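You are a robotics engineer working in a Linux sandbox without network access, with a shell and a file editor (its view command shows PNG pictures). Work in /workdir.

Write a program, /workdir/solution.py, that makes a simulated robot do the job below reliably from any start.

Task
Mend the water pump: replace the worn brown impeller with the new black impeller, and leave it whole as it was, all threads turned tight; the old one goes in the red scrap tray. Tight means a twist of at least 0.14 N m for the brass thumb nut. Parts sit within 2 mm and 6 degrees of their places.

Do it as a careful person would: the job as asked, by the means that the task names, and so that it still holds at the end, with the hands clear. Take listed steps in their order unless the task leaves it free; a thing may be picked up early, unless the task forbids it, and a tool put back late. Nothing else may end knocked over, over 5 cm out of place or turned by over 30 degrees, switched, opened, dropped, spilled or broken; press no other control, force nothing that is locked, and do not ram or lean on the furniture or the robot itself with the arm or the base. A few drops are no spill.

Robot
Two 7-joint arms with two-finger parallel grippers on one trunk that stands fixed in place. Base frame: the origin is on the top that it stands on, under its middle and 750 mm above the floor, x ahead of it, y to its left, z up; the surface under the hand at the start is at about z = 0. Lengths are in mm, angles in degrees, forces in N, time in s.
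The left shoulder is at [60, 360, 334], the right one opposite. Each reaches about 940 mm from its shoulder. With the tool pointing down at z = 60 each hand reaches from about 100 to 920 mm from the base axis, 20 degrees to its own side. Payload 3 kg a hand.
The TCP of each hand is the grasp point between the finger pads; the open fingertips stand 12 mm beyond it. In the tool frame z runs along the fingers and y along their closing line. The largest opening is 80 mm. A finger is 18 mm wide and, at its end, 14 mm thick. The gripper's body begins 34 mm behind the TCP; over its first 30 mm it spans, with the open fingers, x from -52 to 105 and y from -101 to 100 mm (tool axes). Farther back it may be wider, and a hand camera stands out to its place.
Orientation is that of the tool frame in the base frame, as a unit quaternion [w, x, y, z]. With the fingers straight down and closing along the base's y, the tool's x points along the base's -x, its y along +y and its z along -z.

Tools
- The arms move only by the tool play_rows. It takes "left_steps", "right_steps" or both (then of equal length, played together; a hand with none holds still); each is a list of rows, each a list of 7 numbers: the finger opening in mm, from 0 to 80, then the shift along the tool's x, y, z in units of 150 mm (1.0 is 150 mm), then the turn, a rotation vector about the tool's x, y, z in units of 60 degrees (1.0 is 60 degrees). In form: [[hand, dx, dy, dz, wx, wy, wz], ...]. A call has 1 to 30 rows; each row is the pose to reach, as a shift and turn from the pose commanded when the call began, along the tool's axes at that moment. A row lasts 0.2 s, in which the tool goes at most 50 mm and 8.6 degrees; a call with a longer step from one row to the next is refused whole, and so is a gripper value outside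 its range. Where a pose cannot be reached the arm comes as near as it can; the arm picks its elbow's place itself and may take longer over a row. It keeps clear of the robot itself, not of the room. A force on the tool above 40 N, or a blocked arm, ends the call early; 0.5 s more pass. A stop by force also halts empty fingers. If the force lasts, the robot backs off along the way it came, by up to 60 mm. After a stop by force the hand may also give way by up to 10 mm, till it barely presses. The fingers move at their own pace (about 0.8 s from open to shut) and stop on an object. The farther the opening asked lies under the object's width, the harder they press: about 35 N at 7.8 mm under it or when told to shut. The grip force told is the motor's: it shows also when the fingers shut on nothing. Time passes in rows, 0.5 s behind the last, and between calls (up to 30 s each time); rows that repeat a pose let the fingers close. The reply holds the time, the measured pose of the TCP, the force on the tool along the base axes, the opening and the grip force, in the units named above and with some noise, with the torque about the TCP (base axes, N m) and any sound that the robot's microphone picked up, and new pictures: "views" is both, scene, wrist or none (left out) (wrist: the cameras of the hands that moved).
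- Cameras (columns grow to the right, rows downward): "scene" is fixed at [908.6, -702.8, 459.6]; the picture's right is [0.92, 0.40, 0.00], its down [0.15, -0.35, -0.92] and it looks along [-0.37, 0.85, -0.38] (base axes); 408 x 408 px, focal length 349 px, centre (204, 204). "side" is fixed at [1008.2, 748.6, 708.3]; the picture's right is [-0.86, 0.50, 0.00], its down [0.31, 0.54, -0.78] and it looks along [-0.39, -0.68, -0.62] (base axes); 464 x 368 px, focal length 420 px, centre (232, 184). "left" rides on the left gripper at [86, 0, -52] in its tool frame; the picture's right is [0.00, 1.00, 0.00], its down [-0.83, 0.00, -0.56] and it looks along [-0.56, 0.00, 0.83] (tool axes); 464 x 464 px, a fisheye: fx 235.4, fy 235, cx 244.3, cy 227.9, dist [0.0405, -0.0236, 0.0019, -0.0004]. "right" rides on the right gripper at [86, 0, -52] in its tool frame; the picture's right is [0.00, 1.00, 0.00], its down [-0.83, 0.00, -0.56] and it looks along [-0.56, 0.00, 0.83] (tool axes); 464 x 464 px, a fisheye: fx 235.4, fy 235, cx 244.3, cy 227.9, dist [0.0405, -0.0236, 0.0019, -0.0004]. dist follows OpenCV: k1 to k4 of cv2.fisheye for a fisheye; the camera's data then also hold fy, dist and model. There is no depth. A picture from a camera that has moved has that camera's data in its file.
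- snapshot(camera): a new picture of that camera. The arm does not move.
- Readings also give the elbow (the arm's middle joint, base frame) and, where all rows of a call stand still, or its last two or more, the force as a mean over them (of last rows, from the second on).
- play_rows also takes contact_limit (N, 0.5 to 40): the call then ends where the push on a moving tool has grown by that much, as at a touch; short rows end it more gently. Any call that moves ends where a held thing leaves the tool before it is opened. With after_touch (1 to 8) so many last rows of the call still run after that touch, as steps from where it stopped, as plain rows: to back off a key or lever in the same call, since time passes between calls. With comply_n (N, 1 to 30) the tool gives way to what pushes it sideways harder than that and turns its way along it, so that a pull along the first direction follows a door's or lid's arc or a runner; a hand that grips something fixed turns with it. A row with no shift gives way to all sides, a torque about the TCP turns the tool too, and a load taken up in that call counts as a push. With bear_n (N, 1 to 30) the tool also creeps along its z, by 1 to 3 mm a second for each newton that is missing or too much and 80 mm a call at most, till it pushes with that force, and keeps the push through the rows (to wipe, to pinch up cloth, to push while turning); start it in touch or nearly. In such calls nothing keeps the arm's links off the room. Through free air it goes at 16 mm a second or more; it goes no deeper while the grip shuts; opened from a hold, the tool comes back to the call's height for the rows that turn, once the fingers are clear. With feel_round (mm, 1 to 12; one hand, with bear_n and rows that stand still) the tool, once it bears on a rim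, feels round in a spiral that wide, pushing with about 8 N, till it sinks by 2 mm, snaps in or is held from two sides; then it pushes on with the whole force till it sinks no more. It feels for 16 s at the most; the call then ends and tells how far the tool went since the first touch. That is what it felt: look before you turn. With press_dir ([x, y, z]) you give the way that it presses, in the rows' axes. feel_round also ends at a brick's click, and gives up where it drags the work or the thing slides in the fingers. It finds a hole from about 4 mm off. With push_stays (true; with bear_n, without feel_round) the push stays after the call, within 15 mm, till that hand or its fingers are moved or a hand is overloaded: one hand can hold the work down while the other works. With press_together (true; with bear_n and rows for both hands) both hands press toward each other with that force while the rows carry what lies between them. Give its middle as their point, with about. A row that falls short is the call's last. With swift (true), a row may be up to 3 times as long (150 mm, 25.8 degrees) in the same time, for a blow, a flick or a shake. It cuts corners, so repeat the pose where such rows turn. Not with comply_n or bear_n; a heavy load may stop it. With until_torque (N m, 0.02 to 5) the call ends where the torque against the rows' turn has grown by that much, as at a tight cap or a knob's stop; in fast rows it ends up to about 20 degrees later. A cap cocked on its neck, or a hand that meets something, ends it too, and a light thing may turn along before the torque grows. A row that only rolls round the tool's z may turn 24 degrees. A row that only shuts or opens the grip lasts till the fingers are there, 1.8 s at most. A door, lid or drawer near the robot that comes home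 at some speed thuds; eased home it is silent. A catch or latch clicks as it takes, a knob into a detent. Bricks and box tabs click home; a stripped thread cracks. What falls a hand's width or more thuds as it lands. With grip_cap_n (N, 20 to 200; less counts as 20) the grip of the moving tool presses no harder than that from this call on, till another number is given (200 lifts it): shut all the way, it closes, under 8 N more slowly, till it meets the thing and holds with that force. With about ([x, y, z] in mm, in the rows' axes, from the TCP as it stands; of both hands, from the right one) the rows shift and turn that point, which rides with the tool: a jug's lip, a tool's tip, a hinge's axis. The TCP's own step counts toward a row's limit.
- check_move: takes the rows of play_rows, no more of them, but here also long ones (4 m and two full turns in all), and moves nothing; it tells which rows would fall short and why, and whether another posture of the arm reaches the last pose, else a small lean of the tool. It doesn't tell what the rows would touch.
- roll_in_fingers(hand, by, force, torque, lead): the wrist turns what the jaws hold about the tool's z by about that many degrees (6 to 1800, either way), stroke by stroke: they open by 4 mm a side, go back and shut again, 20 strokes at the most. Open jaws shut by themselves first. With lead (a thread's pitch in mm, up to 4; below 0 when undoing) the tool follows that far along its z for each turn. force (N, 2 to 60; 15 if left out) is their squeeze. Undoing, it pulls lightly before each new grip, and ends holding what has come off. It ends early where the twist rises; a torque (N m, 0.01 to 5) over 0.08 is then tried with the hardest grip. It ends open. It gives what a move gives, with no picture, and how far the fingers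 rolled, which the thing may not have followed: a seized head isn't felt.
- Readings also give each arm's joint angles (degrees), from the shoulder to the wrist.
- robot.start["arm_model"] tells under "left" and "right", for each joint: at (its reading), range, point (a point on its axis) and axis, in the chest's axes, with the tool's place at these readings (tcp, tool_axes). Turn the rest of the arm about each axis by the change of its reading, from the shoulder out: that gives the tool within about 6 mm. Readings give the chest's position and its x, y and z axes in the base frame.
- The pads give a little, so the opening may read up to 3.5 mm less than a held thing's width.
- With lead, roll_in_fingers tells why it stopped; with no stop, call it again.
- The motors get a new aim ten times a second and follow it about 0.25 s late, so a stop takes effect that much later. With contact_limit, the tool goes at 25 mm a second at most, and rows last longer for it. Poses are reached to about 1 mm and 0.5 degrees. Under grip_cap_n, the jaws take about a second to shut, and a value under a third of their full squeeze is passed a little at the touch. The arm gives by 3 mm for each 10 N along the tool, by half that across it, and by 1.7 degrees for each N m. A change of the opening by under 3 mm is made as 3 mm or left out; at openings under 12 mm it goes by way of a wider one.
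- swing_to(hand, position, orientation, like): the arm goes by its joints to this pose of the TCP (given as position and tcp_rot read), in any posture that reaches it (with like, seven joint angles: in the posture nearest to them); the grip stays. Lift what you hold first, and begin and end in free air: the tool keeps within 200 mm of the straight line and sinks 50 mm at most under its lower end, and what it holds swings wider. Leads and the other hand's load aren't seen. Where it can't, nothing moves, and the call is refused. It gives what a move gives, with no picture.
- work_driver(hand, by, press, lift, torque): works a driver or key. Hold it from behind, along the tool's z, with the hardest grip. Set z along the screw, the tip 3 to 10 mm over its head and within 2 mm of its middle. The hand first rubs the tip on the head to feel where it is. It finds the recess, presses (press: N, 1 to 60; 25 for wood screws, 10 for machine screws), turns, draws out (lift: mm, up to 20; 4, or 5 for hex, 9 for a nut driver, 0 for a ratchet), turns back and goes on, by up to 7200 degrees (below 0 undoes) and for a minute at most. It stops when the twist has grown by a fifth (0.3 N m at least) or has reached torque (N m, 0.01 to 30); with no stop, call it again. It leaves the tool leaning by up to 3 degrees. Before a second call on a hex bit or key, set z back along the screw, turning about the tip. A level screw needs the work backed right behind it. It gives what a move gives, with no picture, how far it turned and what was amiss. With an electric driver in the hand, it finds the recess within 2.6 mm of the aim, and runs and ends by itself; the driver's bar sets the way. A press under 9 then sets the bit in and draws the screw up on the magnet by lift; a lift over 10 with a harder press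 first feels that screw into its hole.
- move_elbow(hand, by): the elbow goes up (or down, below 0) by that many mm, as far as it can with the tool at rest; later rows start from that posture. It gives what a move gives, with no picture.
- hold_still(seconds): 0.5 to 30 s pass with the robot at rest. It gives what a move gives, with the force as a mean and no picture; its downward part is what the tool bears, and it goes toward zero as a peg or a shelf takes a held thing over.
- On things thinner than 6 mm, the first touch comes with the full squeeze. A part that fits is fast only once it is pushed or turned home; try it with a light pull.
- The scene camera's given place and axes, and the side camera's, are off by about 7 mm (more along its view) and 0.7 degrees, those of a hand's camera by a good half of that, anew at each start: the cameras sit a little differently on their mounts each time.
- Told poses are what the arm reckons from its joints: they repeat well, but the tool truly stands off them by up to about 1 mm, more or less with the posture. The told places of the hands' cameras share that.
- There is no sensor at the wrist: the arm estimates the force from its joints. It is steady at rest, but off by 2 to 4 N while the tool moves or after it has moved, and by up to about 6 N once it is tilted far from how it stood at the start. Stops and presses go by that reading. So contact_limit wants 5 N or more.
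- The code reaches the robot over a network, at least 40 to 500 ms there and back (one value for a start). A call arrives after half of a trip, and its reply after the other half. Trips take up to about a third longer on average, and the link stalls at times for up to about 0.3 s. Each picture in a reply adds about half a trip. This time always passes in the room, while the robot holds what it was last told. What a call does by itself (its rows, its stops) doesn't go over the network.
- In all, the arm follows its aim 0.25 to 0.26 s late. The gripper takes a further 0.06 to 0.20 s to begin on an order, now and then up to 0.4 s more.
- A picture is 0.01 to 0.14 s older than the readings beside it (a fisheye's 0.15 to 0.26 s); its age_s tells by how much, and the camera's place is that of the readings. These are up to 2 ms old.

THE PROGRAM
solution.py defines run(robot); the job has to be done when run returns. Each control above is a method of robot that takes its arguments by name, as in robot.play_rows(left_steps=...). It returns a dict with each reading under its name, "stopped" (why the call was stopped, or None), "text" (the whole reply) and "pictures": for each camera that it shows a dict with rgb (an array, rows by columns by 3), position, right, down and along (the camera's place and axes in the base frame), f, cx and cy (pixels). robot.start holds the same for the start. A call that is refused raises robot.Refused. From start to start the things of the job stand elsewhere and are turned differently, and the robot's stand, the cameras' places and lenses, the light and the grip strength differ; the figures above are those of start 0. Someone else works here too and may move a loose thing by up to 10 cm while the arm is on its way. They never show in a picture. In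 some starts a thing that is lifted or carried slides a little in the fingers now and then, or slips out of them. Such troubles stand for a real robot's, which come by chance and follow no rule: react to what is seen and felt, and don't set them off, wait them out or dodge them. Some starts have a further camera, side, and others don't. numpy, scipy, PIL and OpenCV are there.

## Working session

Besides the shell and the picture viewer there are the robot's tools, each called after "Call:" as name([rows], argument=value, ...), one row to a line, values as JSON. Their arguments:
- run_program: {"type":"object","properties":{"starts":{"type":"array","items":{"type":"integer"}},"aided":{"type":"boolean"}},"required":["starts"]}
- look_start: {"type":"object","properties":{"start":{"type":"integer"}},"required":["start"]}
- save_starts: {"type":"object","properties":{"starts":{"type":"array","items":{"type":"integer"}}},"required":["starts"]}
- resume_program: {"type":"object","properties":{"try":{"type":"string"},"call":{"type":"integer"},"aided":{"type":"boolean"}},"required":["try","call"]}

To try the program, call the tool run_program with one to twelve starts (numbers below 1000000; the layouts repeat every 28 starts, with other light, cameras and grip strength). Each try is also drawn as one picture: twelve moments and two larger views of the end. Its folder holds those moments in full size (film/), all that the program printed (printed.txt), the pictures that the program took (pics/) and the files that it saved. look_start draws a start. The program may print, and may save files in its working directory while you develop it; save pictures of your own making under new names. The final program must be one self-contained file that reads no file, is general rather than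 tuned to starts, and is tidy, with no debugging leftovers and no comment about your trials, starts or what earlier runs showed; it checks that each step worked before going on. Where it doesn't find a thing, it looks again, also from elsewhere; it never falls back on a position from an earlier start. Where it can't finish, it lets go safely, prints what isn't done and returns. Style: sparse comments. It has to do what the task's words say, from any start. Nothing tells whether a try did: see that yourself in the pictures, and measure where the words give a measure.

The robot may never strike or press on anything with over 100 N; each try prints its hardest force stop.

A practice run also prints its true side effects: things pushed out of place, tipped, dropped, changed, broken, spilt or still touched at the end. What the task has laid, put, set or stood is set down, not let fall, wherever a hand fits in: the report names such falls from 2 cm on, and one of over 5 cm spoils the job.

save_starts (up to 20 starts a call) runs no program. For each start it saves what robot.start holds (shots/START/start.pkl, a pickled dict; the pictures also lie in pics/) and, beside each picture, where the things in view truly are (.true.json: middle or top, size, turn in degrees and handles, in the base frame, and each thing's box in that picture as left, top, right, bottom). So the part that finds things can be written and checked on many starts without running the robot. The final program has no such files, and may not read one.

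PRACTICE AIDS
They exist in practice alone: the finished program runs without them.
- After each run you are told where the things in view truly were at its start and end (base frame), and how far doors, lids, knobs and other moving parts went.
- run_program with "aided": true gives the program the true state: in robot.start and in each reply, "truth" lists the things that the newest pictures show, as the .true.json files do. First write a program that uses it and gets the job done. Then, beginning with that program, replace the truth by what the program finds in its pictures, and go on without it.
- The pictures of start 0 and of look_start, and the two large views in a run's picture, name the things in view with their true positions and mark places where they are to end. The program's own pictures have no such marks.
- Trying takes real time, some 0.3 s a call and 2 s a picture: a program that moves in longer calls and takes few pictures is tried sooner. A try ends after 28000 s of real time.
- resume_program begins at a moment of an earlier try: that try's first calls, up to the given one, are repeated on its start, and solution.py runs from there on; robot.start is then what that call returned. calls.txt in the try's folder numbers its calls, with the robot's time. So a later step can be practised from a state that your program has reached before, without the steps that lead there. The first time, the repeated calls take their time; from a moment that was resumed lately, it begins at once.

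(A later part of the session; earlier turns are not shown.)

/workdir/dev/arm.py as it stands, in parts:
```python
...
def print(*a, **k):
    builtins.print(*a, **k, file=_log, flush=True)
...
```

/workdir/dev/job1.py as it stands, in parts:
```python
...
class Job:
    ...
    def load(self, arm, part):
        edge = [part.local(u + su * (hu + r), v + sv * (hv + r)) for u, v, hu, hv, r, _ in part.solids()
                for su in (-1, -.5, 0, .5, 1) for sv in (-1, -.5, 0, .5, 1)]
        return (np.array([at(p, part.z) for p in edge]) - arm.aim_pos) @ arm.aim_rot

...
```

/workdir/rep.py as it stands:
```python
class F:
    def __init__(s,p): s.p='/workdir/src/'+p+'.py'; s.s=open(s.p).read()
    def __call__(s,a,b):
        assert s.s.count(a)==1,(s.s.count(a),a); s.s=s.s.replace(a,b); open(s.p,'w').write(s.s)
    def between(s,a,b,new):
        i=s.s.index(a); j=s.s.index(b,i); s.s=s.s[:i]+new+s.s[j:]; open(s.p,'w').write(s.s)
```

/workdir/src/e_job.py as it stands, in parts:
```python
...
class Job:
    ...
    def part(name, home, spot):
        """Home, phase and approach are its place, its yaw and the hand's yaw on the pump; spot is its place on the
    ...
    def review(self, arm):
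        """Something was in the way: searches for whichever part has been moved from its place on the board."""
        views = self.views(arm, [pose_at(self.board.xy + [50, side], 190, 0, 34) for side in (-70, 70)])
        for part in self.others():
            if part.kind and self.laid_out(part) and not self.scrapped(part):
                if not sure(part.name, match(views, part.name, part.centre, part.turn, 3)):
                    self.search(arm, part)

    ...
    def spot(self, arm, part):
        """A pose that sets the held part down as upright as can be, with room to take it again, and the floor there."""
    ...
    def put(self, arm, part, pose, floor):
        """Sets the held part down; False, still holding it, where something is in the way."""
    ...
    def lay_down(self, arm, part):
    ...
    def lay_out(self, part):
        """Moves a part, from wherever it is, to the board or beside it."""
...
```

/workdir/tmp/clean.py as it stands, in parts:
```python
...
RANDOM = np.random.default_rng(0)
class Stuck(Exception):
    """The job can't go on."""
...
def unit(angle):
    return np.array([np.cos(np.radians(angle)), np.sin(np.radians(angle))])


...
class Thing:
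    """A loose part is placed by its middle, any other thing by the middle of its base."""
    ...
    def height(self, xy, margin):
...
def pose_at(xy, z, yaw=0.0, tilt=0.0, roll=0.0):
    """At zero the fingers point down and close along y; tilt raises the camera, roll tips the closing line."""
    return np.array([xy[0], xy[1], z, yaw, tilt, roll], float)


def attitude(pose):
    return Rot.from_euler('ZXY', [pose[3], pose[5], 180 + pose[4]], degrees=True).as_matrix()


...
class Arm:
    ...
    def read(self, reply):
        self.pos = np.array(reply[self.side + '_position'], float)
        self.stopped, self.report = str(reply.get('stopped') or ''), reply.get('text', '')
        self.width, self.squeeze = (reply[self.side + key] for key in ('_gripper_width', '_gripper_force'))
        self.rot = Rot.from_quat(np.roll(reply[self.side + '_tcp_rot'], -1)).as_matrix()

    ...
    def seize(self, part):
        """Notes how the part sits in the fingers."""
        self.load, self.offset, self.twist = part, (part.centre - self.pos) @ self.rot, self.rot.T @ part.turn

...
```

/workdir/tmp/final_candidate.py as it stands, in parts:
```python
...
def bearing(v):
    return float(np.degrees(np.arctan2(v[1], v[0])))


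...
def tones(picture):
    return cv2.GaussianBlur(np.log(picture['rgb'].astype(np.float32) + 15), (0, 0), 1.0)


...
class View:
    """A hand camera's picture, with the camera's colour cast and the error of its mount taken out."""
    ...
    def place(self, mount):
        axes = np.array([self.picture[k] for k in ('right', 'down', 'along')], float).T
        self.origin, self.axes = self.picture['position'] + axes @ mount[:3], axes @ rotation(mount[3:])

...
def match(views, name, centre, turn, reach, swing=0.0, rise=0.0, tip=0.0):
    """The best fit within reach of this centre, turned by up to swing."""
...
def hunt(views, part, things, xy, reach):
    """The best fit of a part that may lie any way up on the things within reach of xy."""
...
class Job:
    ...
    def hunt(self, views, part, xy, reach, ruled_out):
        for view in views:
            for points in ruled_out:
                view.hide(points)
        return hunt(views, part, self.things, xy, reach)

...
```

Call:
run_program(starts=[224,226,229,231,233,236,238,239,240,242,243,245], aided=false)

```text
start 224: the program ran to its end; ended at 1159 s after 578 calls; force stops 0; side effects: none; picture: runs/030_start224/film.png
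truly, at the start (base frame, mm): water pump base middle [440.0, 137.0, 63.0], turned 139.0 degrees; black impeller middle [695.0, -199.0, 20.0], turned -130.0 degrees; cream pump housing middle [440.0, 137.0, 59.0], turned 139.0 degrees; blue slinger ring middle [440.0, 137.0, 81.0], turned 139.0 degrees; brass thumb nut middle [451.0, 74.0, 59.0], turned 139.0 degrees; brass thumb nut middle [376.0, 139.0, 59.0], turned 139.0 degrees; brass thumb nut middle [504.0, 134.0, 59.0], turned 139.0 degrees; brass thumb nut middle [428.0, 200.0, 59.0], turned 139.0 degrees; red scrap tray top [538.0, 387.0, 4.0], turned 91.0 degrees; red scrap tray middle [538.0, 387.0, 15.0], turned 91.0 degrees; pump board middle [445.0, -200.0, 5.0], turned 90.0 degrees; water pump leaflet middle [183.0, -18.0, 133.0], turned 88.0 degrees; new part board middle [648.0, -199.0, 11.0], turned 88.0 degrees
truly, at the end (base frame, mm): water pump base middle [438.0, 138.0, 63.0], turned 138.0 degrees; black impeller middle [438.0, 138.0, 53.0], turned 17.0 degrees; cream pump housing middle [438.0, 138.0, 58.0], turned 138.0 degrees; blue slinger ring middle [438.0, 138.0, 80.0], turned 31.0 degrees; brass thumb nut middle [449.0, 75.0, 59.0], turned 86.0 degrees; brass thumb nut middle [374.0, 141.0, 59.0], turned 161.0 degrees; brass thumb nut middle [502.0, 135.0, 59.0], turned 161.0 degrees; brass thumb nut middle [427.0, 201.0, 59.0], turned 108.0 degrees; worn brown impeller middle [539.0, 387.0, 15.0], turned 61.0 degrees; red scrap tray top [538.0, 387.0, 4.0], turned 91.0 degrees; used spark plug middle [426.0, 745.0, 45.0], turned 0.0 degrees; used spark plug middle [390.0, 745.0, 45.0], turned 0.0 degrees; spark plug block middle [426.0, 745.0, 15.0], turned 0.0 degrees; red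 scrap tray middle [538.0, 387.0, 15.0], turned 91.0 degrees; trolling motor tiller middle [344.0, -813.0, 56.0], turned to -35.0 degrees (shut -35.0, open 35.0)
truly, parts that move: trolling motor tiller turns from -35 (shut) to 35 (open) degrees: -35 at the start, -35 to -35 on the way, -35 at the end

start 226: the program ran to its end; ended at 1209 s after 587 calls; force stops 1, the hardest at 40 N; side effects: none; picture: runs/030_start226/film.png
truly, at the start (base frame, mm): water pump base middle [456.0, 7.0, 63.0], turned 26.0 degrees; black impeller middle [697.0, -334.0, 20.0], turned 68.0 degrees; cream pump housing middle [456.0, 7.0, 59.0], turned 26.0 degrees; blue slinger ring middle [456.0, 7.0, 81.0], turned 26.0 degrees; brass thumb nut middle [394.0, 21.0, 59.0], turned 26.0 degrees; brass thumb nut middle [484.0, 64.0, 59.0], turned 26.0 degrees; brass thumb nut middle [429.0, -51.0, 59.0], turned 26.0 degrees; brass thumb nut middle [519.0, -7.0, 59.0], turned 26.0 degrees; red scrap tray top [563.0, 305.0, 4.0], turned 87.0 degrees; new part board middle [645.0, -295.0, 11.0], turned 90.0 degrees; red scrap tray middle [563.0, 305.0, 15.0], turned 87.0 degrees; pump board middle [445.0, -300.0, 5.0], turned 90.0 degrees
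truly, at the end (base frame, mm): water pump base middle [455.0, 6.0, 63.0], turned 25.0 degrees; black impeller middle [455.0, 6.0, 53.0], turned 85.0 degrees; cream pump housing middle [455.0, 6.0, 58.0], turned 25.0 degrees; blue slinger ring middle [455.0, 6.0, 80.0], turned 25.0 degrees; brass thumb nut middle [393.0, 21.0, 59.0], turned 130.0 degrees; brass thumb nut middle [483.0, 64.0, 59.0], turned 48.0 degrees; brass thumb nut middle [427.0, -51.0, 59.0], turned -94.0 degrees; brass thumb nut middle [517.0, -9.0, 59.0], turned 156.0 degrees; worn brown impeller middle [566.0, 306.0, 15.0], turned 0.0 degrees; red scrap tray top [563.0, 305.0, 4.0], turned 87.0 degrees; used spark plug middle [426.0, 645.0, 45.0], turned 0.0 degrees; used spark plug middle [390.0, 645.0, 45.0], turned 0.0 degrees; spark plug block middle [426.0, 645.0, 15.0], turned 0.0 degrees; plug tester hood middle [182.0, 750.0, 127.0], turned to -0.0 degrees (shut 0.0, open 100.0); invoice pad middle [480.0, 800.0, 4.0], turned 90.0 degrees; pump board middle [445.0, -300.0, 5.0], turned 90.0 degrees
truly, parts that move: plug tester hood turns from 0 (shut) to 100 (open) degrees: -0 at the start, -0 to -0 on the way, -0 at the end; spark plug tester test key slides from 0 (shut) to 2 (open) mm: -0 at the start, -0 to -0 on the way, -0 at the end

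start 229: the program ran to its end; ended at 1179 s after 519 calls; force stops 0; side effects: none; picture: runs/030_start229/film.png
truly, at the start (base frame, mm): water pump base middle [517.0, 7.0, 63.0], turned 102.0 degrees; black impeller middle [709.0, -291.0, 20.0], turned -85.0 degrees; cream pump housing middle [517.0, 7.0, 59.0], turned 102.0 degrees; blue slinger ring middle [517.0, 7.0, 81.0], turned 102.0 degrees; brass thumb nut middle [489.0, -51.0, 59.0], turned 102.0 degrees; brass thumb nut middle [467.0, 47.0, 59.0], turned 102.0 degrees; brass thumb nut middle [567.0, -33.0, 59.0], turned 102.0 degrees; brass thumb nut middle [545.0, 64.0, 59.0], turned 102.0 degrees; red scrap tray top [552.0, 231.0, 4.0], turned 89.0 degrees; new part board middle [662.0, -334.0, 11.0], turned 84.0 degrees; red scrap tray middle [552.0, 231.0, 15.0], turned 89.0 degrees; pump board middle [445.0, -350.0, 5.0], turned 90.0 degrees
truly, at the end (base frame, mm): water pump base middle [517.0, 5.0, 63.0], turned 102.0 degrees; black impeller middle [516.0, 5.0, 53.0], turned 42.0 degrees; cream pump housing middle [517.0, 5.0, 58.0], turned 102.0 degrees; blue slinger ring middle [517.0, 5.0, 80.0], turned 102.0 degrees; brass thumb nut middle [488.0, -52.0, 59.0], turned 73.0 degrees; brass thumb nut middle [467.0, 46.0, 59.0], turned -102.0 degrees; brass thumb nut middle [566.0, -35.0, 59.0], turned -63.0 degrees; brass thumb nut middle [545.0, 62.0, 59.0], turned 47.0 degrees; worn brown impeller middle [553.0, 232.0, 15.0], turned 59.0 degrees; red scrap tray top [552.0, 231.0, 4.0], turned 89.0 degrees; used spark plug middle [426.0, 595.0, 45.0], turned 0.0 degrees; used spark plug middle [390.0, 595.0, 45.0], turned 0.0 degrees; spark plug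 block middle [426.0, 595.0, 15.0], turned 0.0 degrees; invoice pad middle [480.0, 750.0, 4.0], turned 90.0 degrees; plug tester hood middle [182.0, 700.0, 127.0], turned to -0.0 degrees (shut 0.0, open 100.0); spark plug tester test key middle [266.0, 722.0, 50.0], slid to -0.0 (shut 0.0, open 2.0)
truly, parts that move: plug tester hood turns from 0 (shut) to 100 (open) degrees: -0 at the start, -0 to -0 on the way, -0 at the end; spark plug tester test key slides from 0 (shut) to 2 (open) mm: -0 at the start, -0 to -0 on the way, -0 at the end

start 231: the program ran to its end; ended at 1104 s after 531 calls; force stops 0; side effects: none; picture: runs/030_start231/film.png
truly, at the start (base frame, mm): water pump base middle [448.0, 95.0, 63.0], turned 101.0 degrees; black impeller middle [677.0, -282.0, 19.0], turned -106.0 degrees; cream pump housing middle [448.0, 95.0, 59.0], turned 101.0 degrees; blue slinger ring middle [448.0, 95.0, 81.0], turned 101.0 degrees; brass thumb nut middle [418.0, 39.0, 59.0], turned 101.0 degrees; brass thumb nut middle [399.0, 137.0, 59.0], turned 101.0 degrees; brass thumb nut middle [497.0, 54.0, 59.0], turned 101.0 degrees; brass thumb nut middle [478.0, 152.0, 59.0], turned 101.0 degrees; red scrap tray top [533.0, 389.0, 4.0], turned 92.0 degrees; red scrap tray middle [533.0, 389.0, 15.0], turned 92.0 degrees; new part board middle [660.0, -212.0, 11.0], turned 78.0 degrees; pump board middle [445.0, -250.0, 5.0], turned 90.0 degrees
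truly, at the end (base frame, mm): water pump base middle [447.0, 95.0, 63.0], turned 101.0 degrees; black impeller middle [447.0, 95.0, 53.0], turned -78.0 degrees; cream pump housing middle [448.0, 95.0, 58.0], turned 101.0 degrees; blue slinger ring middle [447.0, 94.0, 80.0], turned 102.0 degrees; brass thumb nut middle [417.0, 38.0, 59.0], turned 41.0 degrees; brass thumb nut middle [398.0, 136.0, 59.0], turned -173.0 degrees; brass thumb nut middle [496.0, 53.0, 59.0], turned -58.0 degrees; brass thumb nut middle [477.0, 151.0, 59.0], turned 171.0 degrees; worn brown impeller middle [532.0, 390.0, 15.0], turned 61.0 degrees; red scrap tray top [534.0, 389.0, 4.0], turned 92.0 degrees; used spark plug middle [426.0, 695.0, 45.0], turned 0.0 degrees; used spark plug middle [390.0, 695.0, 45.0], turned 0.0 degrees; spark plug block middle [426.0, 695.0, 15.0], turned 0.0 degrees; red scrap tray middle [534.0, 389.0, 15.0], turned 92.0 degrees; trolling motor tiller middle [344.0, -863.0, 56.0], turned to -35.0 degrees (shut -35.0, open 35.0); invoice pad middle [480.0, 850.0, 4.0], turned 90.0 degrees
truly, parts that move: trolling motor tiller turns from -35 (shut) to 35 (open) degrees: -35 at the start, -35 to -35 on the way, -35 at the end; plug tester hood turns from 0 (shut) to 100 (open) degrees: -0 at the start, -0 to -0 on the way, -0 at the end

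start 233: the program ran to its end; ended at 1099 s after 551 calls; force stops 0; side effects: none; picture: runs/030_start233/film.png
truly, at the start (base frame, mm): water pump base middle [501.0, -29.0, 63.0], turned 97.0 degrees; black impeller middle [690.0, -240.0, 20.0], turned 2.0 degrees; cream pump housing middle [501.0, -29.0, 59.0], turned 97.0 degrees; blue slinger ring middle [501.0, -29.0, 81.0], turned 97.0 degrees; brass thumb nut middle [468.0, -84.0, 59.0], turned 97.0 degrees; brass thumb nut middle [455.0, 15.0, 59.0], turned 97.0 degrees; brass thumb nut middle [547.0, -74.0, 59.0], turned 97.0 degrees; brass thumb nut middle [534.0, 26.0, 59.0], turned 97.0 degrees; red scrap tray top [539.0, 283.0, 4.0], turned 91.0 degrees; red scrap tray middle [539.0, 283.0, 15.0], turned 91.0 degrees; new part board middle [646.0, -284.0, 11.0], turned 90.0 degrees; pump board middle [445.0, -300.0, 5.0], turned 90.0 degrees
truly, at the end (base frame, mm): water pump base middle [501.0, -29.0, 63.0], turned 97.0 degrees; black impeller middle [501.0, -29.0, 53.0], turned 96.0 degrees; cream pump housing middle [502.0, -28.0, 58.0], turned 97.0 degrees; blue slinger ring middle [501.0, -29.0, 80.0], turned 153.0 degrees; brass thumb nut middle [468.0, -84.0, 59.0], turned -39.0 degrees; brass thumb nut middle [455.0, 15.0, 59.0], turned -111.0 degrees; brass thumb nut middle [547.0, -74.0, 59.0], turned -151.0 degrees; brass thumb nut middle [534.0, 26.0, 59.0], turned 106.0 degrees; worn brown impeller middle [542.0, 284.0, 15.0], turned 121.0 degrees; red scrap tray top [539.0, 283.0, 4.0], turned 91.0 degrees; used spark plug middle [426.0, 645.0, 45.0], turned 0.0 degrees; used spark plug middle [390.0, 645.0, 45.0], turned 0.0 degrees; spark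 plug block middle [426.0, 645.0, 15.0], turned 0.0 degrees; plug tester hood middle [182.0, 750.0, 127.0], turned to -0.0 degrees (shut 0.0, open 100.0); invoice pad middle [480.0, 800.0, 4.0], turned 90.0 degrees; pump board middle [445.0, -300.0, 5.0], turned 90.0 degrees
truly, parts that move: plug tester hood turns from 0 (shut) to 100 (open) degrees: -0 at the start, -0 to -0 on the way, -0 at the end; spark plug tester test key slides from 0 (shut) to 2 (open) mm: -0 at the start, -0 to -0 on the way, -0 at the end

start 236: the program ran to its end; ended at 1024 s after 503 calls; force stops 0; side effects: none; picture: runs/030_start236/film.png
truly, at the start (base frame, mm): water pump base middle [455.0, 109.0, 63.0], turned 65.0 degrees; black impeller middle [649.0, -131.0, 19.0], turned 127.0 degrees; cream pump housing middle [455.0, 109.0, 59.0], turned 65.0 degrees; blue slinger ring middle [455.0, 109.0, 81.0], turned 65.0 degrees; brass thumb nut middle [397.0, 80.0, 59.0], turned 65.0 degrees; brass thumb nut middle [439.0, 171.0, 59.0], turned 65.0 degrees; brass thumb nut middle [470.0, 47.0, 59.0], turned 65.0 degrees; brass thumb nut middle [512.0, 138.0, 59.0], turned 65.0 degrees; red scrap tray top [536.0, 440.0, 4.0], turned 91.0 degrees; red scrap tray middle [536.0, 440.0, 15.0], turned 91.0 degrees; pump board middle [445.0, -200.0, 5.0], turned 90.0 degrees; water pump leaflet middle [174.0, 7.0, 133.0], turned 93.0 degrees
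truly, at the end (base frame, mm): water pump base middle [455.0, 108.0, 63.0], turned 65.0 degrees; black impeller middle [455.0, 108.0, 53.0], turned 126.0 degrees; cream pump housing middle [455.0, 108.0, 58.0], turned 65.0 degrees; blue slinger ring middle [455.0, 108.0, 80.0], turned 66.0 degrees; brass thumb nut middle [397.0, 80.0, 59.0], turned -84.0 degrees; brass thumb nut middle [440.0, 170.0, 59.0], turned 113.0 degrees; brass thumb nut middle [470.0, 46.0, 59.0], turned -98.0 degrees; brass thumb nut middle [512.0, 137.0, 59.0], turned -60.0 degrees; worn brown impeller middle [540.0, 442.0, 15.0], turned 61.0 degrees; red scrap tray top [536.0, 440.0, 4.0], turned 91.0 degrees; red scrap tray middle [536.0, 440.0, 15.0], turned 91.0 degrees; used spark plug middle [426.0, 745.0, 45.0], turned 0.0 degrees; used spark plug middle [390.0, 745.0, 45.0], turned 0.0 degrees; spark plug block middle [426.0, 745.0, 15.0], turned 0.0 degrees; trolling motor tiller middle [344.0, -813.0, 56.0], turned to -35.0 degrees (shut -35.0, open 35.0)
truly, parts that move: trolling motor tiller turns from -35 (shut) to 35 (open) degrees: -35 at the start, -35 to -35 on the way, -35 at the end

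start 238: the program ran to its end; ended at 1272 s after 601 calls; force stops 0; side effects: none; picture: runs/030_start238/film.png
truly, at the start (base frame, mm): water pump base middle [463.0, 5.0, 63.0], turned 122.0 degrees; black impeller middle [706.0, -293.0, 19.0], turned -150.0 degrees; cream pump housing middle [463.0, 5.0, 59.0], turned 122.0 degrees; blue slinger ring middle [463.0, 5.0, 81.0], turned 122.0 degrees; brass thumb nut middle [455.0, -59.0, 59.0], turned 122.0 degrees; brass thumb nut middle [402.0, 26.0, 59.0], turned 122.0 degrees; brass thumb nut middle [523.0, -16.0, 59.0], turned 122.0 degrees; brass thumb nut middle [470.0, 69.0, 59.0], turned 122.0 degrees; red scrap tray top [564.0, 288.0, 4.0], turned 90.0 degrees; red scrap tray middle [564.0, 288.0, 15.0], turned 90.0 degrees; new part board middle [645.0, -295.0, 11.0], turned 90.0 degrees
truly, at the end (base frame, mm): water pump base middle [460.0, 5.0, 63.0], turned 121.0 degrees; black impeller middle [460.0, 5.0, 53.0], turned 0.0 degrees; cream pump housing middle [460.0, 5.0, 58.0], turned 121.0 degrees; blue slinger ring middle [460.0, 5.0, 80.0], turned 122.0 degrees; brass thumb nut middle [452.0, -59.0, 59.0], turned 158.0 degrees; brass thumb nut middle [400.0, 27.0, 59.0], turned 6.0 degrees; brass thumb nut middle [520.0, -18.0, 59.0], turned -130.0 degrees; brass thumb nut middle [469.0, 68.0, 59.0], turned 67.0 degrees; worn brown impeller middle [564.0, 287.0, 15.0], turned 60.0 degrees; red scrap tray top [564.0, 288.0, 4.0], turned 90.0 degrees; used spark plug middle [426.0, 645.0, 45.0], turned 0.0 degrees; used spark plug middle [390.0, 645.0, 45.0], turned 0.0 degrees; spark plug block middle [426.0, 645.0, 15.0], turned 0.0 degrees; plug tester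 hood middle [182.0, 750.0, 127.0], turned to -0.0 degrees (shut 0.0, open 100.0); invoice pad middle [480.0, 800.0, 4.0], turned 90.0 degrees; spark plug tester test key middle [266.0, 772.0, 50.0], slid to -0.0 (shut 0.0, open 2.0)
truly, parts that move: plug tester hood turns from 0 (shut) to 100 (open) degrees: -0 at the start, -0 to -0 on the way, -0 at the end; spark plug tester test key slides from 0 (shut) to 2 (open) mm: -0 at the start, -0 to -0 on the way, -0 at the end

start 239: the program ran to its end; ended at 1110 s after 525 calls; force stops 0; side effects: none; picture: runs/030_start239/film.png
truly, at the start (base frame, mm): water pump base middle [440.0, 23.0, 63.0], turned 70.0 degrees; black impeller middle [705.0, -291.0, 20.0], turned 140.0 degrees; cream pump housing middle [440.0, 23.0, 59.0], turned 70.0 degrees; blue slinger ring middle [440.0, 23.0, 81.0], turned 70.0 degrees; brass thumb nut middle [386.0, -11.0, 59.0], turned 70.0 degrees; brass thumb nut middle [419.0, 83.0, 59.0], turned 70.0 degrees; brass thumb nut middle [461.0, -38.0, 59.0], turned 70.0 degrees; brass thumb nut middle [495.0, 56.0, 59.0], turned 70.0 degrees; red scrap tray top [538.0, 286.0, 4.0], turned 91.0 degrees; new part board middle [663.0, -302.0, 11.0], turned 82.0 degrees; pump board middle [442.0, -327.0, 5.0], turned 90.0 degrees; red scrap tray middle [538.0, 286.0, 15.0], turned 91.0 degrees
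truly, at the end (base frame, mm): water pump base middle [437.0, 22.0, 63.0], turned 70.0 degrees; black impeller middle [438.0, 22.0, 53.0], turned -170.0 degrees; cream pump housing middle [438.0, 22.0, 58.0], turned 70.0 degrees; blue slinger ring middle [438.0, 22.0, 80.0], turned 70.0 degrees; brass thumb nut middle [383.0, -11.0, 59.0], turned -109.0 degrees; brass thumb nut middle [417.0, 83.0, 59.0], turned -46.0 degrees; brass thumb nut middle [458.0, -39.0, 59.0], turned -22.0 degrees; brass thumb nut middle [492.0, 55.0, 59.0], turned 157.0 degrees; worn brown impeller middle [541.0, 287.0, 15.0], turned 60.0 degrees; red scrap tray top [538.0, 286.0, 4.0], turned 91.0 degrees; used spark plug middle [426.0, 645.0, 45.0], turned 0.0 degrees; used spark plug middle [390.0, 645.0, 45.0], turned 0.0 degrees; spark plug block middle [426.0, 645.0, 15.0], turned 0.0 degrees; pump board middle [442.0, -327.0, 5.0], turned 90.0 degrees; plug tester hood middle [182.0, 750.0, 127.0], turned to -0.0 degrees (shut 0.0, open 100.0); invoice pad middle [480.0, 800.0, 4.0], turned 90.0 degrees
truly, parts that move: plug tester hood turns from 0 (shut) to 100 (open) degrees: -0 at the start, -0 to -0 on the way, -0 at the end; spark plug tester test key slides from 0 (shut) to 2 (open) mm: -0 at the start, -0 to -0 on the way, -0 at the end

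start 240: the program ran to its end; ended at 1219 s after 558 calls; force stops 0; side effects: none; picture: runs/030_start240/film.png
truly, at the start (base frame, mm): water pump base middle [559.0, 127.0, 63.0], turned 124.0 degrees; black impeller middle [700.0, -191.0, 20.0], turned -54.0 degrees; cream pump housing middle [559.0, 127.0, 59.0], turned 124.0 degrees; blue slinger ring middle [559.0, 127.0, 81.0], turned 124.0 degrees; brass thumb nut middle [554.0, 63.0, 59.0], turned 124.0 degrees; brass thumb nut middle [498.0, 146.0, 59.0], turned 124.0 degrees; brass thumb nut middle [621.0, 108.0, 59.0], turned 124.0 degrees; brass thumb nut middle [564.0, 191.0, 59.0], turned 124.0 degrees; red scrap tray top [541.0, 382.0, 4.0], turned 91.0 degrees; red scrap tray middle [541.0, 382.0, 15.0], turned 91.0 degrees; new part board middle [664.0, -185.0, 11.0], turned 91.0 degrees; pump board middle [445.0, -200.0, 5.0], turned 90.0 degrees
truly, at the end (base frame, mm): water pump base middle [556.0, 127.0, 63.0], turned 123.0 degrees; black impeller middle [556.0, 127.0, 53.0], turned 63.0 degrees; cream pump housing middle [556.0, 128.0, 58.0], turned 123.0 degrees; blue slinger ring middle [556.0, 127.0, 80.0], turned 123.0 degrees; brass thumb nut middle [550.0, 63.0, 59.0], turned 134.0 degrees; brass thumb nut middle [495.0, 147.0, 59.0], turned 96.0 degrees; brass thumb nut middle [617.0, 107.0, 59.0], turned 97.0 degrees; brass thumb nut middle [562.0, 191.0, 59.0], turned -1.0 degrees; worn brown impeller middle [541.0, 382.0, 15.0], turned 60.0 degrees; red scrap tray top [541.0, 382.0, 4.0], turned 91.0 degrees; used spark plug middle [426.0, 745.0, 45.0], turned 0.0 degrees; used spark plug middle [390.0, 745.0, 45.0], turned 0.0 degrees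; spark plug block middle [426.0, 745.0, 15.0], turned 0.0 degrees; red scrap tray middle [541.0, 382.0, 15.0], turned 91.0 degrees; trolling motor tiller middle [344.0, -813.0, 56.0], turned to -35.0 degrees (shut -35.0, open 35.0)
truly, parts that move: trolling motor tiller turns from -35 (shut) to 35 (open) degrees: -35 at the start, -35 to -35 on the way, -35 at the end

start 242: the program ran to its end; ended at 1188 s after 517 calls; force stops 0; side effects: none; picture: runs/030_start242/film.png
truly, at the start (base frame, mm): water pump base middle [455.0, 33.0, 63.0], turned 48.0 degrees; black impeller middle [652.0, -314.0, 20.0], turned 80.0 degrees; cream pump housing middle [455.0, 33.0, 59.0], turned 48.0 degrees; blue slinger ring middle [455.0, 33.0, 81.0], turned 48.0 degrees; brass thumb nut middle [392.0, 23.0, 59.0], turned 48.0 degrees; brass thumb nut middle [459.0, 97.0, 59.0], turned 48.0 degrees; brass thumb nut middle [451.0, -30.0, 59.0], turned 48.0 degrees; brass thumb nut middle [518.0, 44.0, 59.0], turned 48.0 degrees; red scrap tray top [557.0, 271.0, 4.0], turned 89.0 degrees; red scrap tray middle [557.0, 271.0, 15.0], turned 89.0 degrees; new part board middle [662.0, -315.0, 11.0], turned 80.0 degrees; pump board middle [445.0, -300.0, 5.0], turned 90.0 degrees
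truly, at the end (base frame, mm): water pump base middle [456.0, 33.0, 63.0], turned 47.0 degrees; black impeller middle [456.0, 33.0, 53.0], turned 107.0 degrees; cream pump housing middle [456.0, 33.0, 58.0], turned 47.0 degrees; blue slinger ring middle [456.0, 33.0, 80.0], turned 47.0 degrees; brass thumb nut middle [392.0, 24.0, 59.0], turned 138.0 degrees; brass thumb nut middle [461.0, 97.0, 59.0], turned 162.0 degrees; brass thumb nut middle [451.0, -31.0, 59.0], turned 82.0 degrees; brass thumb nut middle [519.0, 42.0, 59.0], turned -168.0 degrees; worn brown impeller middle [557.0, 272.0, 15.0], turned 61.0 degrees; red scrap tray top [557.0, 271.0, 4.0], turned 89.0 degrees; used spark plug middle [426.0, 645.0, 45.0], turned 0.0 degrees; used spark plug middle [390.0, 645.0, 45.0], turned 0.0 degrees; spark plug block middle [426.0, 645.0, 15.0], turned 0.0 degrees; plug tester hood middle [182.0, 750.0, 127.0], turned to -0.0 degrees (shut 0.0, open 100.0); invoice pad middle [480.0, 800.0, 4.0], turned 90.0 degrees; pump board middle [445.0, -300.0, 5.0], turned 90.0 degrees
truly, parts that move: plug tester hood turns from 0 (shut) to 100 (open) degrees: -0 at the start, -0 to -0 on the way, -0 at the end; spark plug tester test key slides from 0 (shut) to 2 (open) mm: -0 at the start, -0 to -0 on the way, -0 at the end

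start 243: the program ran to its end; ended at 1054 s after 448 calls; force stops 0; side effects: none; picture: runs/030_start243/film.png
truly, at the start (base frame, mm): water pump base middle [552.0, 125.0, 63.0], turned 36.0 degrees; black impeller middle [653.0, -137.0, 20.0], turned -156.0 degrees; cream pump housing middle [552.0, 125.0, 59.0], turned 36.0 degrees; blue slinger ring middle [552.0, 125.0, 81.0], turned 36.0 degrees; brass thumb nut middle [488.0, 128.0, 59.0], turned 36.0 degrees; brass thumb nut middle [569.0, 187.0, 59.0], turned 36.0 degrees; brass thumb nut middle [535.0, 63.0, 59.0], turned 36.0 degrees; brass thumb nut middle [616.0, 122.0, 59.0], turned 36.0 degrees; red scrap tray top [553.0, 413.0, 4.0], turned 91.0 degrees; pump board middle [441.0, -208.0, 5.0], turned 90.0 degrees; new part board middle [655.0, -196.0, 11.0], turned 93.0 degrees; red scrap tray middle [553.0, 413.0, 15.0], turned 91.0 degrees; water pump leaflet middle [173.0, -15.0, 133.0], turned 91.0 degrees
truly, at the end (base frame, mm): water pump base middle [552.0, 125.0, 63.0], turned 36.0 degrees; steel liner cup middle [552.0, 125.0, 54.0], turned 36.0 degrees; black impeller middle [653.0, -137.0, 20.0], turned -156.0 degrees; cream pump housing middle [405.0, -224.0, 36.0], turned -178.0 degrees; blue slinger ring middle [501.0, -253.0, 14.0], turned -180.0 degrees; brass thumb nut middle [530.0, -303.0, 19.0], turned -102.0 degrees; brass thumb nut middle [441.0, -162.0, 19.0], turned 21.0 degrees; brass thumb nut middle [481.0, -304.0, 19.0], turned -131.0 degrees; brass thumb nut middle [431.0, -304.0, 19.0], turned -25.0 degrees; red scrap tray top [553.0, 413.0, 4.0], turned 91.0 degrees; used spark plug middle [426.0, 745.0, 45.0], turned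 0.0 degrees; used spark plug middle [390.0, 745.0, 45.0], turned 0.0 degrees; red scrap tray middle [553.0, 413.0, 15.0], turned 91.0 degrees; spark plug block middle [426.0, 745.0, 15.0], turned 0.0 degrees; trolling motor tiller middle [344.0, -813.0, 56.0], turned to -35.0 degrees (shut -35.0, open 35.0)
truly, parts that move: trolling motor tiller turns from -35 (shut) to 35 (open) degrees: -35 at the start, -35 to -35 on the way, -35 at the end
The pump is not mended: could not take off the housing
Not done: take off the housing, take off the cup, take off the worn impeller, scrap the worn impeller, fit the new impeller, fit the cup, fit the housing, fit the ring, fit the nut, fit the nut, fit the nut, fit the nut

start 245: the program ran to its end; ended at 1261 s after 627 calls; force stops 0; side effects: none; picture: runs/030_start245/film.png
truly, at the start (base frame, mm): water pump base middle [527.0, -85.0, 63.0], turned 72.0 degrees; black impeller middle [707.0, -451.0, 17.0], turned -81.0 degrees; cream pump housing middle [527.0, -85.0, 59.0], turned 72.0 degrees; blue slinger ring middle [527.0, -85.0, 81.0], turned 72.0 degrees; brass thumb nut middle [473.0, -120.0, 59.0], turned 72.0 degrees; brass thumb nut middle [504.0, -25.0, 59.0], turned 72.0 degrees; brass thumb nut middle [550.0, -145.0, 59.0], turned 72.0 degrees; brass thumb nut middle [580.0, -50.0, 59.0], turned 72.0 degrees; red scrap tray top [548.0, 230.0, 4.0], turned 90.0 degrees; red scrap tray middle [548.0, 230.0, 15.0], turned 90.0 degrees; pump board middle [445.0, -400.0, 5.0], turned 90.0 degrees
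truly, at the end (base frame, mm): water pump base middle [528.0, -85.0, 63.0], turned 71.0 degrees; black impeller middle [528.0, -85.0, 53.0], turned 10.0 degrees; cream pump housing middle [528.0, -85.0, 58.0], turned 71.0 degrees; blue slinger ring middle [527.0, -85.0, 80.0], turned 70.0 degrees; brass thumb nut middle [474.0, -119.0, 59.0], turned -148.0 degrees; brass thumb nut middle [506.0, -25.0, 59.0], turned 138.0 degrees; brass thumb nut middle [549.0, -145.0, 59.0], turned 90.0 degrees; brass thumb nut middle [582.0, -51.0, 59.0], turned 44.0 degrees; worn brown impeller middle [549.0, 231.0, 15.0], turned 59.0 degrees; red scrap tray top [548.0, 230.0, 4.0], turned 90.0 degrees; used spark plug middle [426.0, 545.0, 45.0], turned 0.0 degrees; used spark plug middle [390.0, 545.0, 45.0], turned 0.0 degrees; spark plug block middle [426.0, 545.0, 15.0], turned 0.0 degrees; invoice pad middle [480.0, 700.0, 4.0], turned 90.0 degrees; pump board middle [445.0, -400.0, 5.0], turned 90.0 degrees; plug tester hood middle [182.0, 650.0, 127.0], turned to -0.0 degrees (shut 0.0, open 100.0)
truly, parts that move: plug tester hood turns from 0 (shut) to 100 (open) degrees: -0 at the start, -0 to -0 on the way, -0 at the end; spark plug tester test key slides from 0 (shut) to 2 (open) mm: -0 at the start, -0 to -0 on the way, -0 at the end
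```

View /workdir/runs/030_start243/film.png

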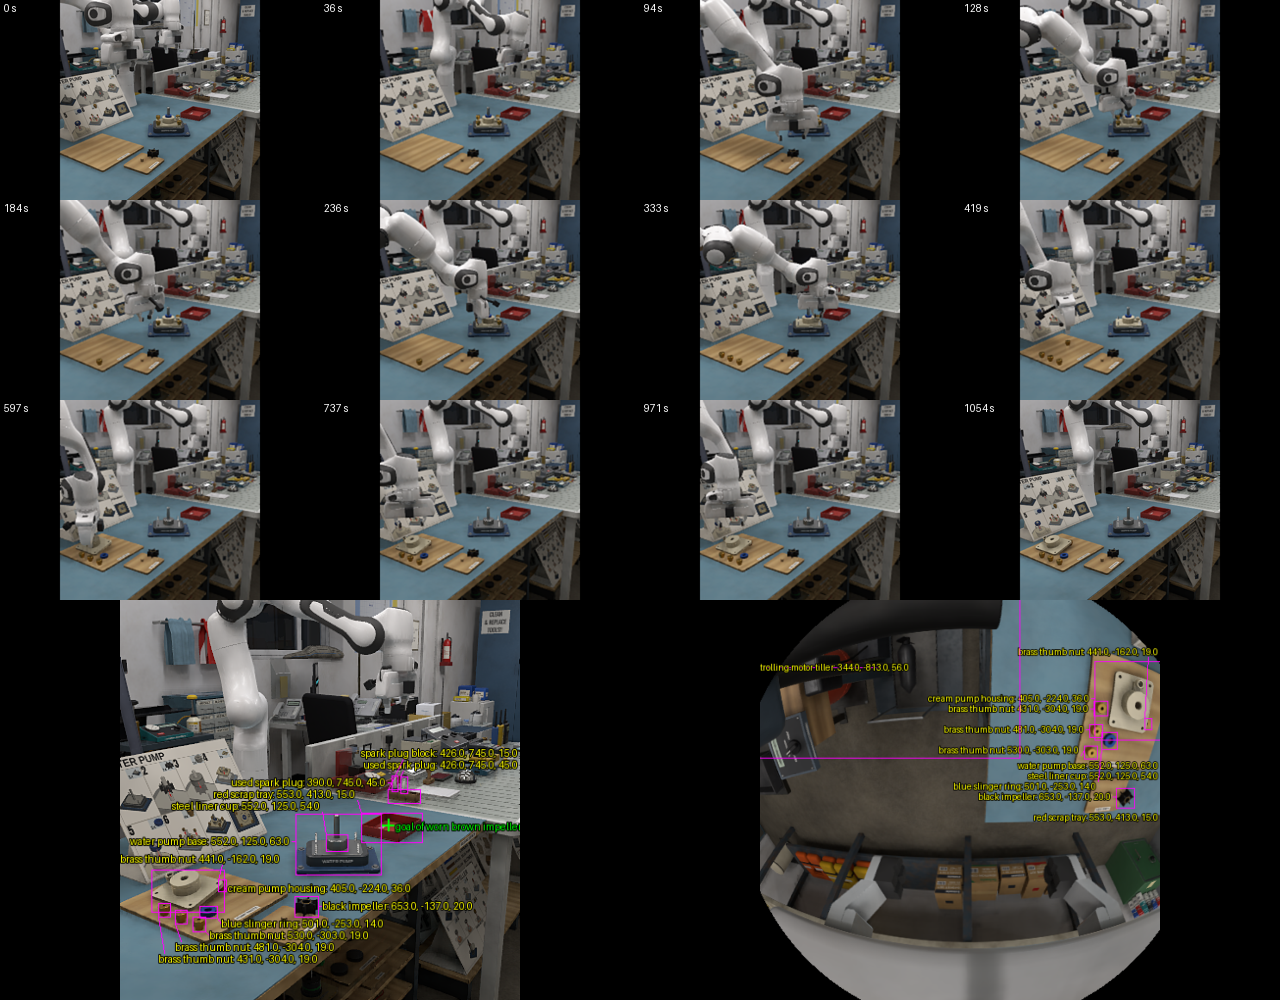

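```bash
cd /workdir; ls runs/030_start243/pics | grep png | wc -l; ls runs/030_start243/pics | grep png | sed -n '20,50p' | tr '\n' ' '; echo; grep -n "snapshot\|hold_still\|swing" runs/030_start243/calls.txt | cut -d: -f2 | sed -n '18,62p' | awk '{printf "%s:%s%s ", $1,$2,substr($4,1,1)}'
```

```text
105
044_right.png 047_right.png 050_right.png 081_right.png 085_right.png 115_right.png 117_right.png 145_right.png 147_right.png 180_right.png 182_right.png 184_right.png 187_right.png 189_right.png 193_right.png 209_right.png 215_right.png 230_right.png 233_right.png 235_right.png 237_right.png 239_right.png 241_right.png 245_right.png 259_right.png 261_right.png 263_right.png 266_right.png 268_right.png 270_right.png 273_right.png 
38:114.6s 62:177.8s 65:186.6s 90:252.2s 92:256.5s 116:320.7s 118:325.4s 143:398.2h 147:403.1s 149:405.0s 151:415.1s 153:419.5s 155:423.7s 159:435.0s 174:457.3s 179:466.1s 194:489.2s 196:491.9s 198:494.5s 200:507.8s 202:512.0s 204:516.2s 207:529.1s 221:545.4s 223:548.8s 225:551.3s 227:565.6s 229:569.9s 231:574.2s 234:589.7s 248:606.2s 250:609.6s 252:611.5s 254:625.6s 256:629.8s 258:634.1s 261:650.6s 275:665.8s 277:668.7s 279:670.7s 281:684.2s 283:688.5s 285:692.8s 288:704.8s 302:719.8s 
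```

```bash
cd /workdir && python3 - <<'E'
import glob,cv2,numpy as np,re
P=sorted(glob.glob('runs/030_start243/pics/*.png'))
calls=[l.split() for l in open('runs/030_start243/calls.txt') if 'snapshot' in l]
print(len(P),len(calls),P[:3])
sel=[i for i,c in enumerate(calls) if 400<float(c[1])<552]
off=len(P)-len(calls)
T=[]
for i in sel[:18]:
    im=cv2.imread(P[i+off])[20:420,30:450]; im=cv2.resize(im,(315,300)); cv2.putText(im,'%s c%s'%(calls[i][1],calls[i][0]),(5,18),0,.6,(0,255,255),2); T.append(im)
while len(T)%6: T.append(T[0]*0)
cv2.imwrite('tmp/m243.png',np.vstack([np.hstack(T[i:i+6]) for i in range(0,len(T),6)]))
E
```

```text
105 101 ['runs/030_start243/pics/000_left.png', 'runs/030_start243/pics/000_right.png', 'runs/030_start243/pics/000_scene.png']
```

View /workdir/tmp/m243.png

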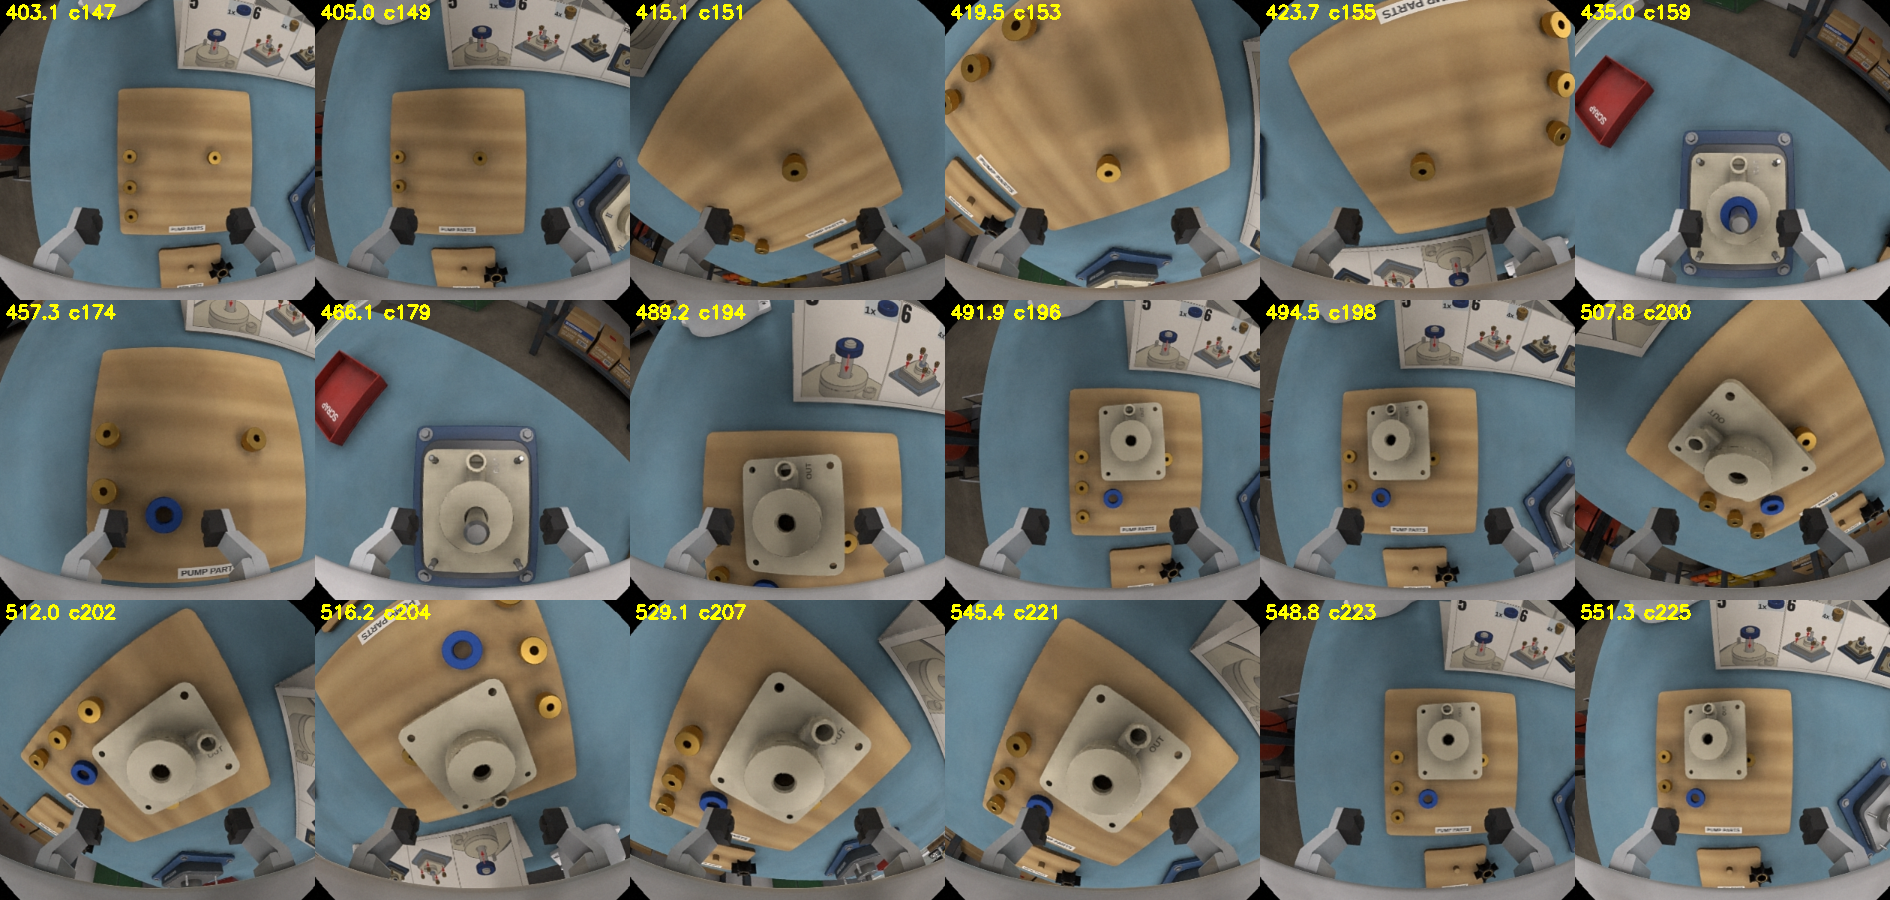

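```bash
cd /workdir && cat > tmp/spot_test.py <<'E'
import numpy as np,types
exec(''.join(open(f'/workdir/src/{n}.py').read() for n in('a_base','b_world','c_see','d_arm','e_job')))
G=np.random.default_rng(1); gaps=[]
for k in range(150):
    j=Job.__new__(Job); a=Arm.__new__(Arm); a.side='right'; a.sign=-1; a.reaches=lambda p:True; j.right=a; j.left=types.SimpleNamespace(load=None)
    j.board=Thing('board',(441,-208)); h=Job.part('housing',(0,0),(-50,-15)); h.centre=np.array([500,0,200.])
    P=pose_at((500,0),214,0,45); a.pos,a.rot=P[:3],attitude(P); a.seize(h)
    n=Thing('nut',(441,-162) if k==0 else j.board.xy+G.uniform(-110,110,2),9)
    j.things=[j.board,n,h,Thing('ring',(501,-253),9)]+[Thing('nut',(x,-304),9) for x in (431,481,531)]
    pose,floor=j.spot(a,h); R=attitude(pose); h.centre=pose[:3]+R@a.offset; h.turn=R@a.twist
    g=min(m for m in range(-11,60) if h.height(n.xy[None],11+m)[0]>0 or m==59); gaps.append(g)
    if k==0: print('case 243',h.centre.round(),'gap',g)
print(sorted(gaps)[:12])
E
python3 tmp/spot_test.py
python3 - <<'E'
from rep import F
b=F('b_world')
b("np.sign(unit(a).round(3)) * [hu, hv]","np.clip(1.5 * unit(a), -1, 1) * [hu, hv]")
j=F('e_job')
j.between('    def lay_down(self','    def lay_out(self','''    def lay_down(self, arm, part):
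        """Where the part met something or came to lie aslant, the board is looked over and another spot is tried."""
        for attempt in range(3):
            if part.hindered:
                self.review(arm)
            pose, floor = self.spot(arm, part)
            released = self.put(arm, part, pose, floor)
            part.hindered = not released or 3 < part.lean < 45
            if part.hindered:
                part.spot = pose[:2] - self.board.xy + RANDOM.uniform(-40, 40, 2)
            if released:
                return
        raise Stuck('no room for the ' + part.name)

''')
j("part.tight = part.laid = False\n        return part","part.tight = part.laid = part.hindered = False\n        return part")
E
python3 tmp/spot_test.py
```

```text
Traceback (most recent call last):
  File "/workdir/tmp/spot_test.py", line 10, in <module>
    pose,floor=j.spot(a,h); R=attitude(pose); h.centre=pose[:3]+R@a.offset; h.turn=R@a.twist
               ~~~~~~^^^^^
  File "<string>", line 858, in spot
AttributeError: 'Job' object has no attribute 'housing'
Traceback (most recent call last):
  File "/workdir/tmp/spot_test.py", line 10, in <module>
    pose,floor=j.spot(a,h); R=attitude(pose); h.centre=pose[:3]+R@a.offset; h.turn=R@a.twist
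               ~~~~~~^^^^^
  File "<string>", line 858, in spot
AttributeError: 'Job' object has no attribute 'housing'
```

```bash
cd /workdir && sed -i 's/    P=pose_at((500,0)/    j.housing=h; P=pose_at((500,0)/' tmp/spot_test.py && echo before: && sed "s#^exec(.*#exec(open('/workdir/tmp/final_candidate.py').read())#" tmp/spot_test.py > tmp/spot_old.py && python3 tmp/spot_old.py && echo after: && python3 tmp/spot_test.py
```

```text
before:
case 243 [ 396. -233.   25.] gap 9
[-11, -11, -11, -11, -11, -11, -11, -11, -11, -11, -11, -11]
after:
case 243 [ 391. -233.   25.] gap 9
[7, 8, 8, 8, 8, 9, 9, 9, 9, 9, 9, 9]
```

```bash
cd /workdir && cat > tmp/c243.py <<'E'
import glob,json,types
exec(open('/workdir/tmp/final_candidate.py').read())
np.set_printoptions(suppress=True,precision=1)
P=sorted(glob.glob('runs/030_start243/pics/*.png'))[4:]
calls=[int(l.split()[0]) for l in open('runs/030_start243/calls.txt') if 'snapshot' in l]
def view(c):
    f=P[calls.index(c)]; d=json.load(open(f[:-4]+'.json')); d['rgb']=cv2.imread(f)[...,::-1]
    d['position']=np.array(d['position']); a=types.SimpleNamespace(cast=0,mount=np.zeros(6),width=80,pos=np.array([0,0,2000.]),rot=np.eye(3)); 
    t=np.median(tones(d)[425:445,200:290],axis=(0,1)); a.cast=t-t.mean(); View.hide=lambda s,p:None
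    return View(d,a)
for cs in ([151,153,155],[174],[194],[196,198],[200],[223,225]):
    f=match([view(c) for c in cs],'nut',np.array([435,-160,19.]),np.eye(3),25); print(cs,'nut %.2f'%f.score,f.centre)
for cs in ([196,198],[200,202,204],[223,225]):
    f=hunt([view(c) for c in cs],Thing('housing'),[Thing('board',(441,-208))],np.array([400,-225]),30); print(cs,'housing %.2f'%f.score,f.centre,bearing(f.turn[:,0]),f.turn[:,2]*10)
E
python3 tmp/c243.py
```

```text
[151, 153, 155] nut 0.41 [ 432.8 -166.6   19. ]
[174] nut 0.59 [ 434.5 -165.6   19. ]
[194] nut 0.42 [ 434.1 -164.4   19. ]
[196, 198] nut 0.43 [ 433.9 -163.3   19. ]
[200] nut 0.57 [ 435.7 -166.2   19. ]
[223, 225] nut 0.36 [ 434.5 -162.2   19. ]
[196, 198] housing 0.76 [ 405.5 -224.2   38.3] -177.97689598833753 [-0.  -1.9  9.8]
[200, 202, 204] housing 0.47 [ 404.5 -226.5   37.8] -177.89942182496534 [-0.  -2.3  9.7]
[223, 225] housing 0.75 [ 403.7 -221.3   38.5] -178.51625556199508 [ 0.1 -2.   9.8]
```

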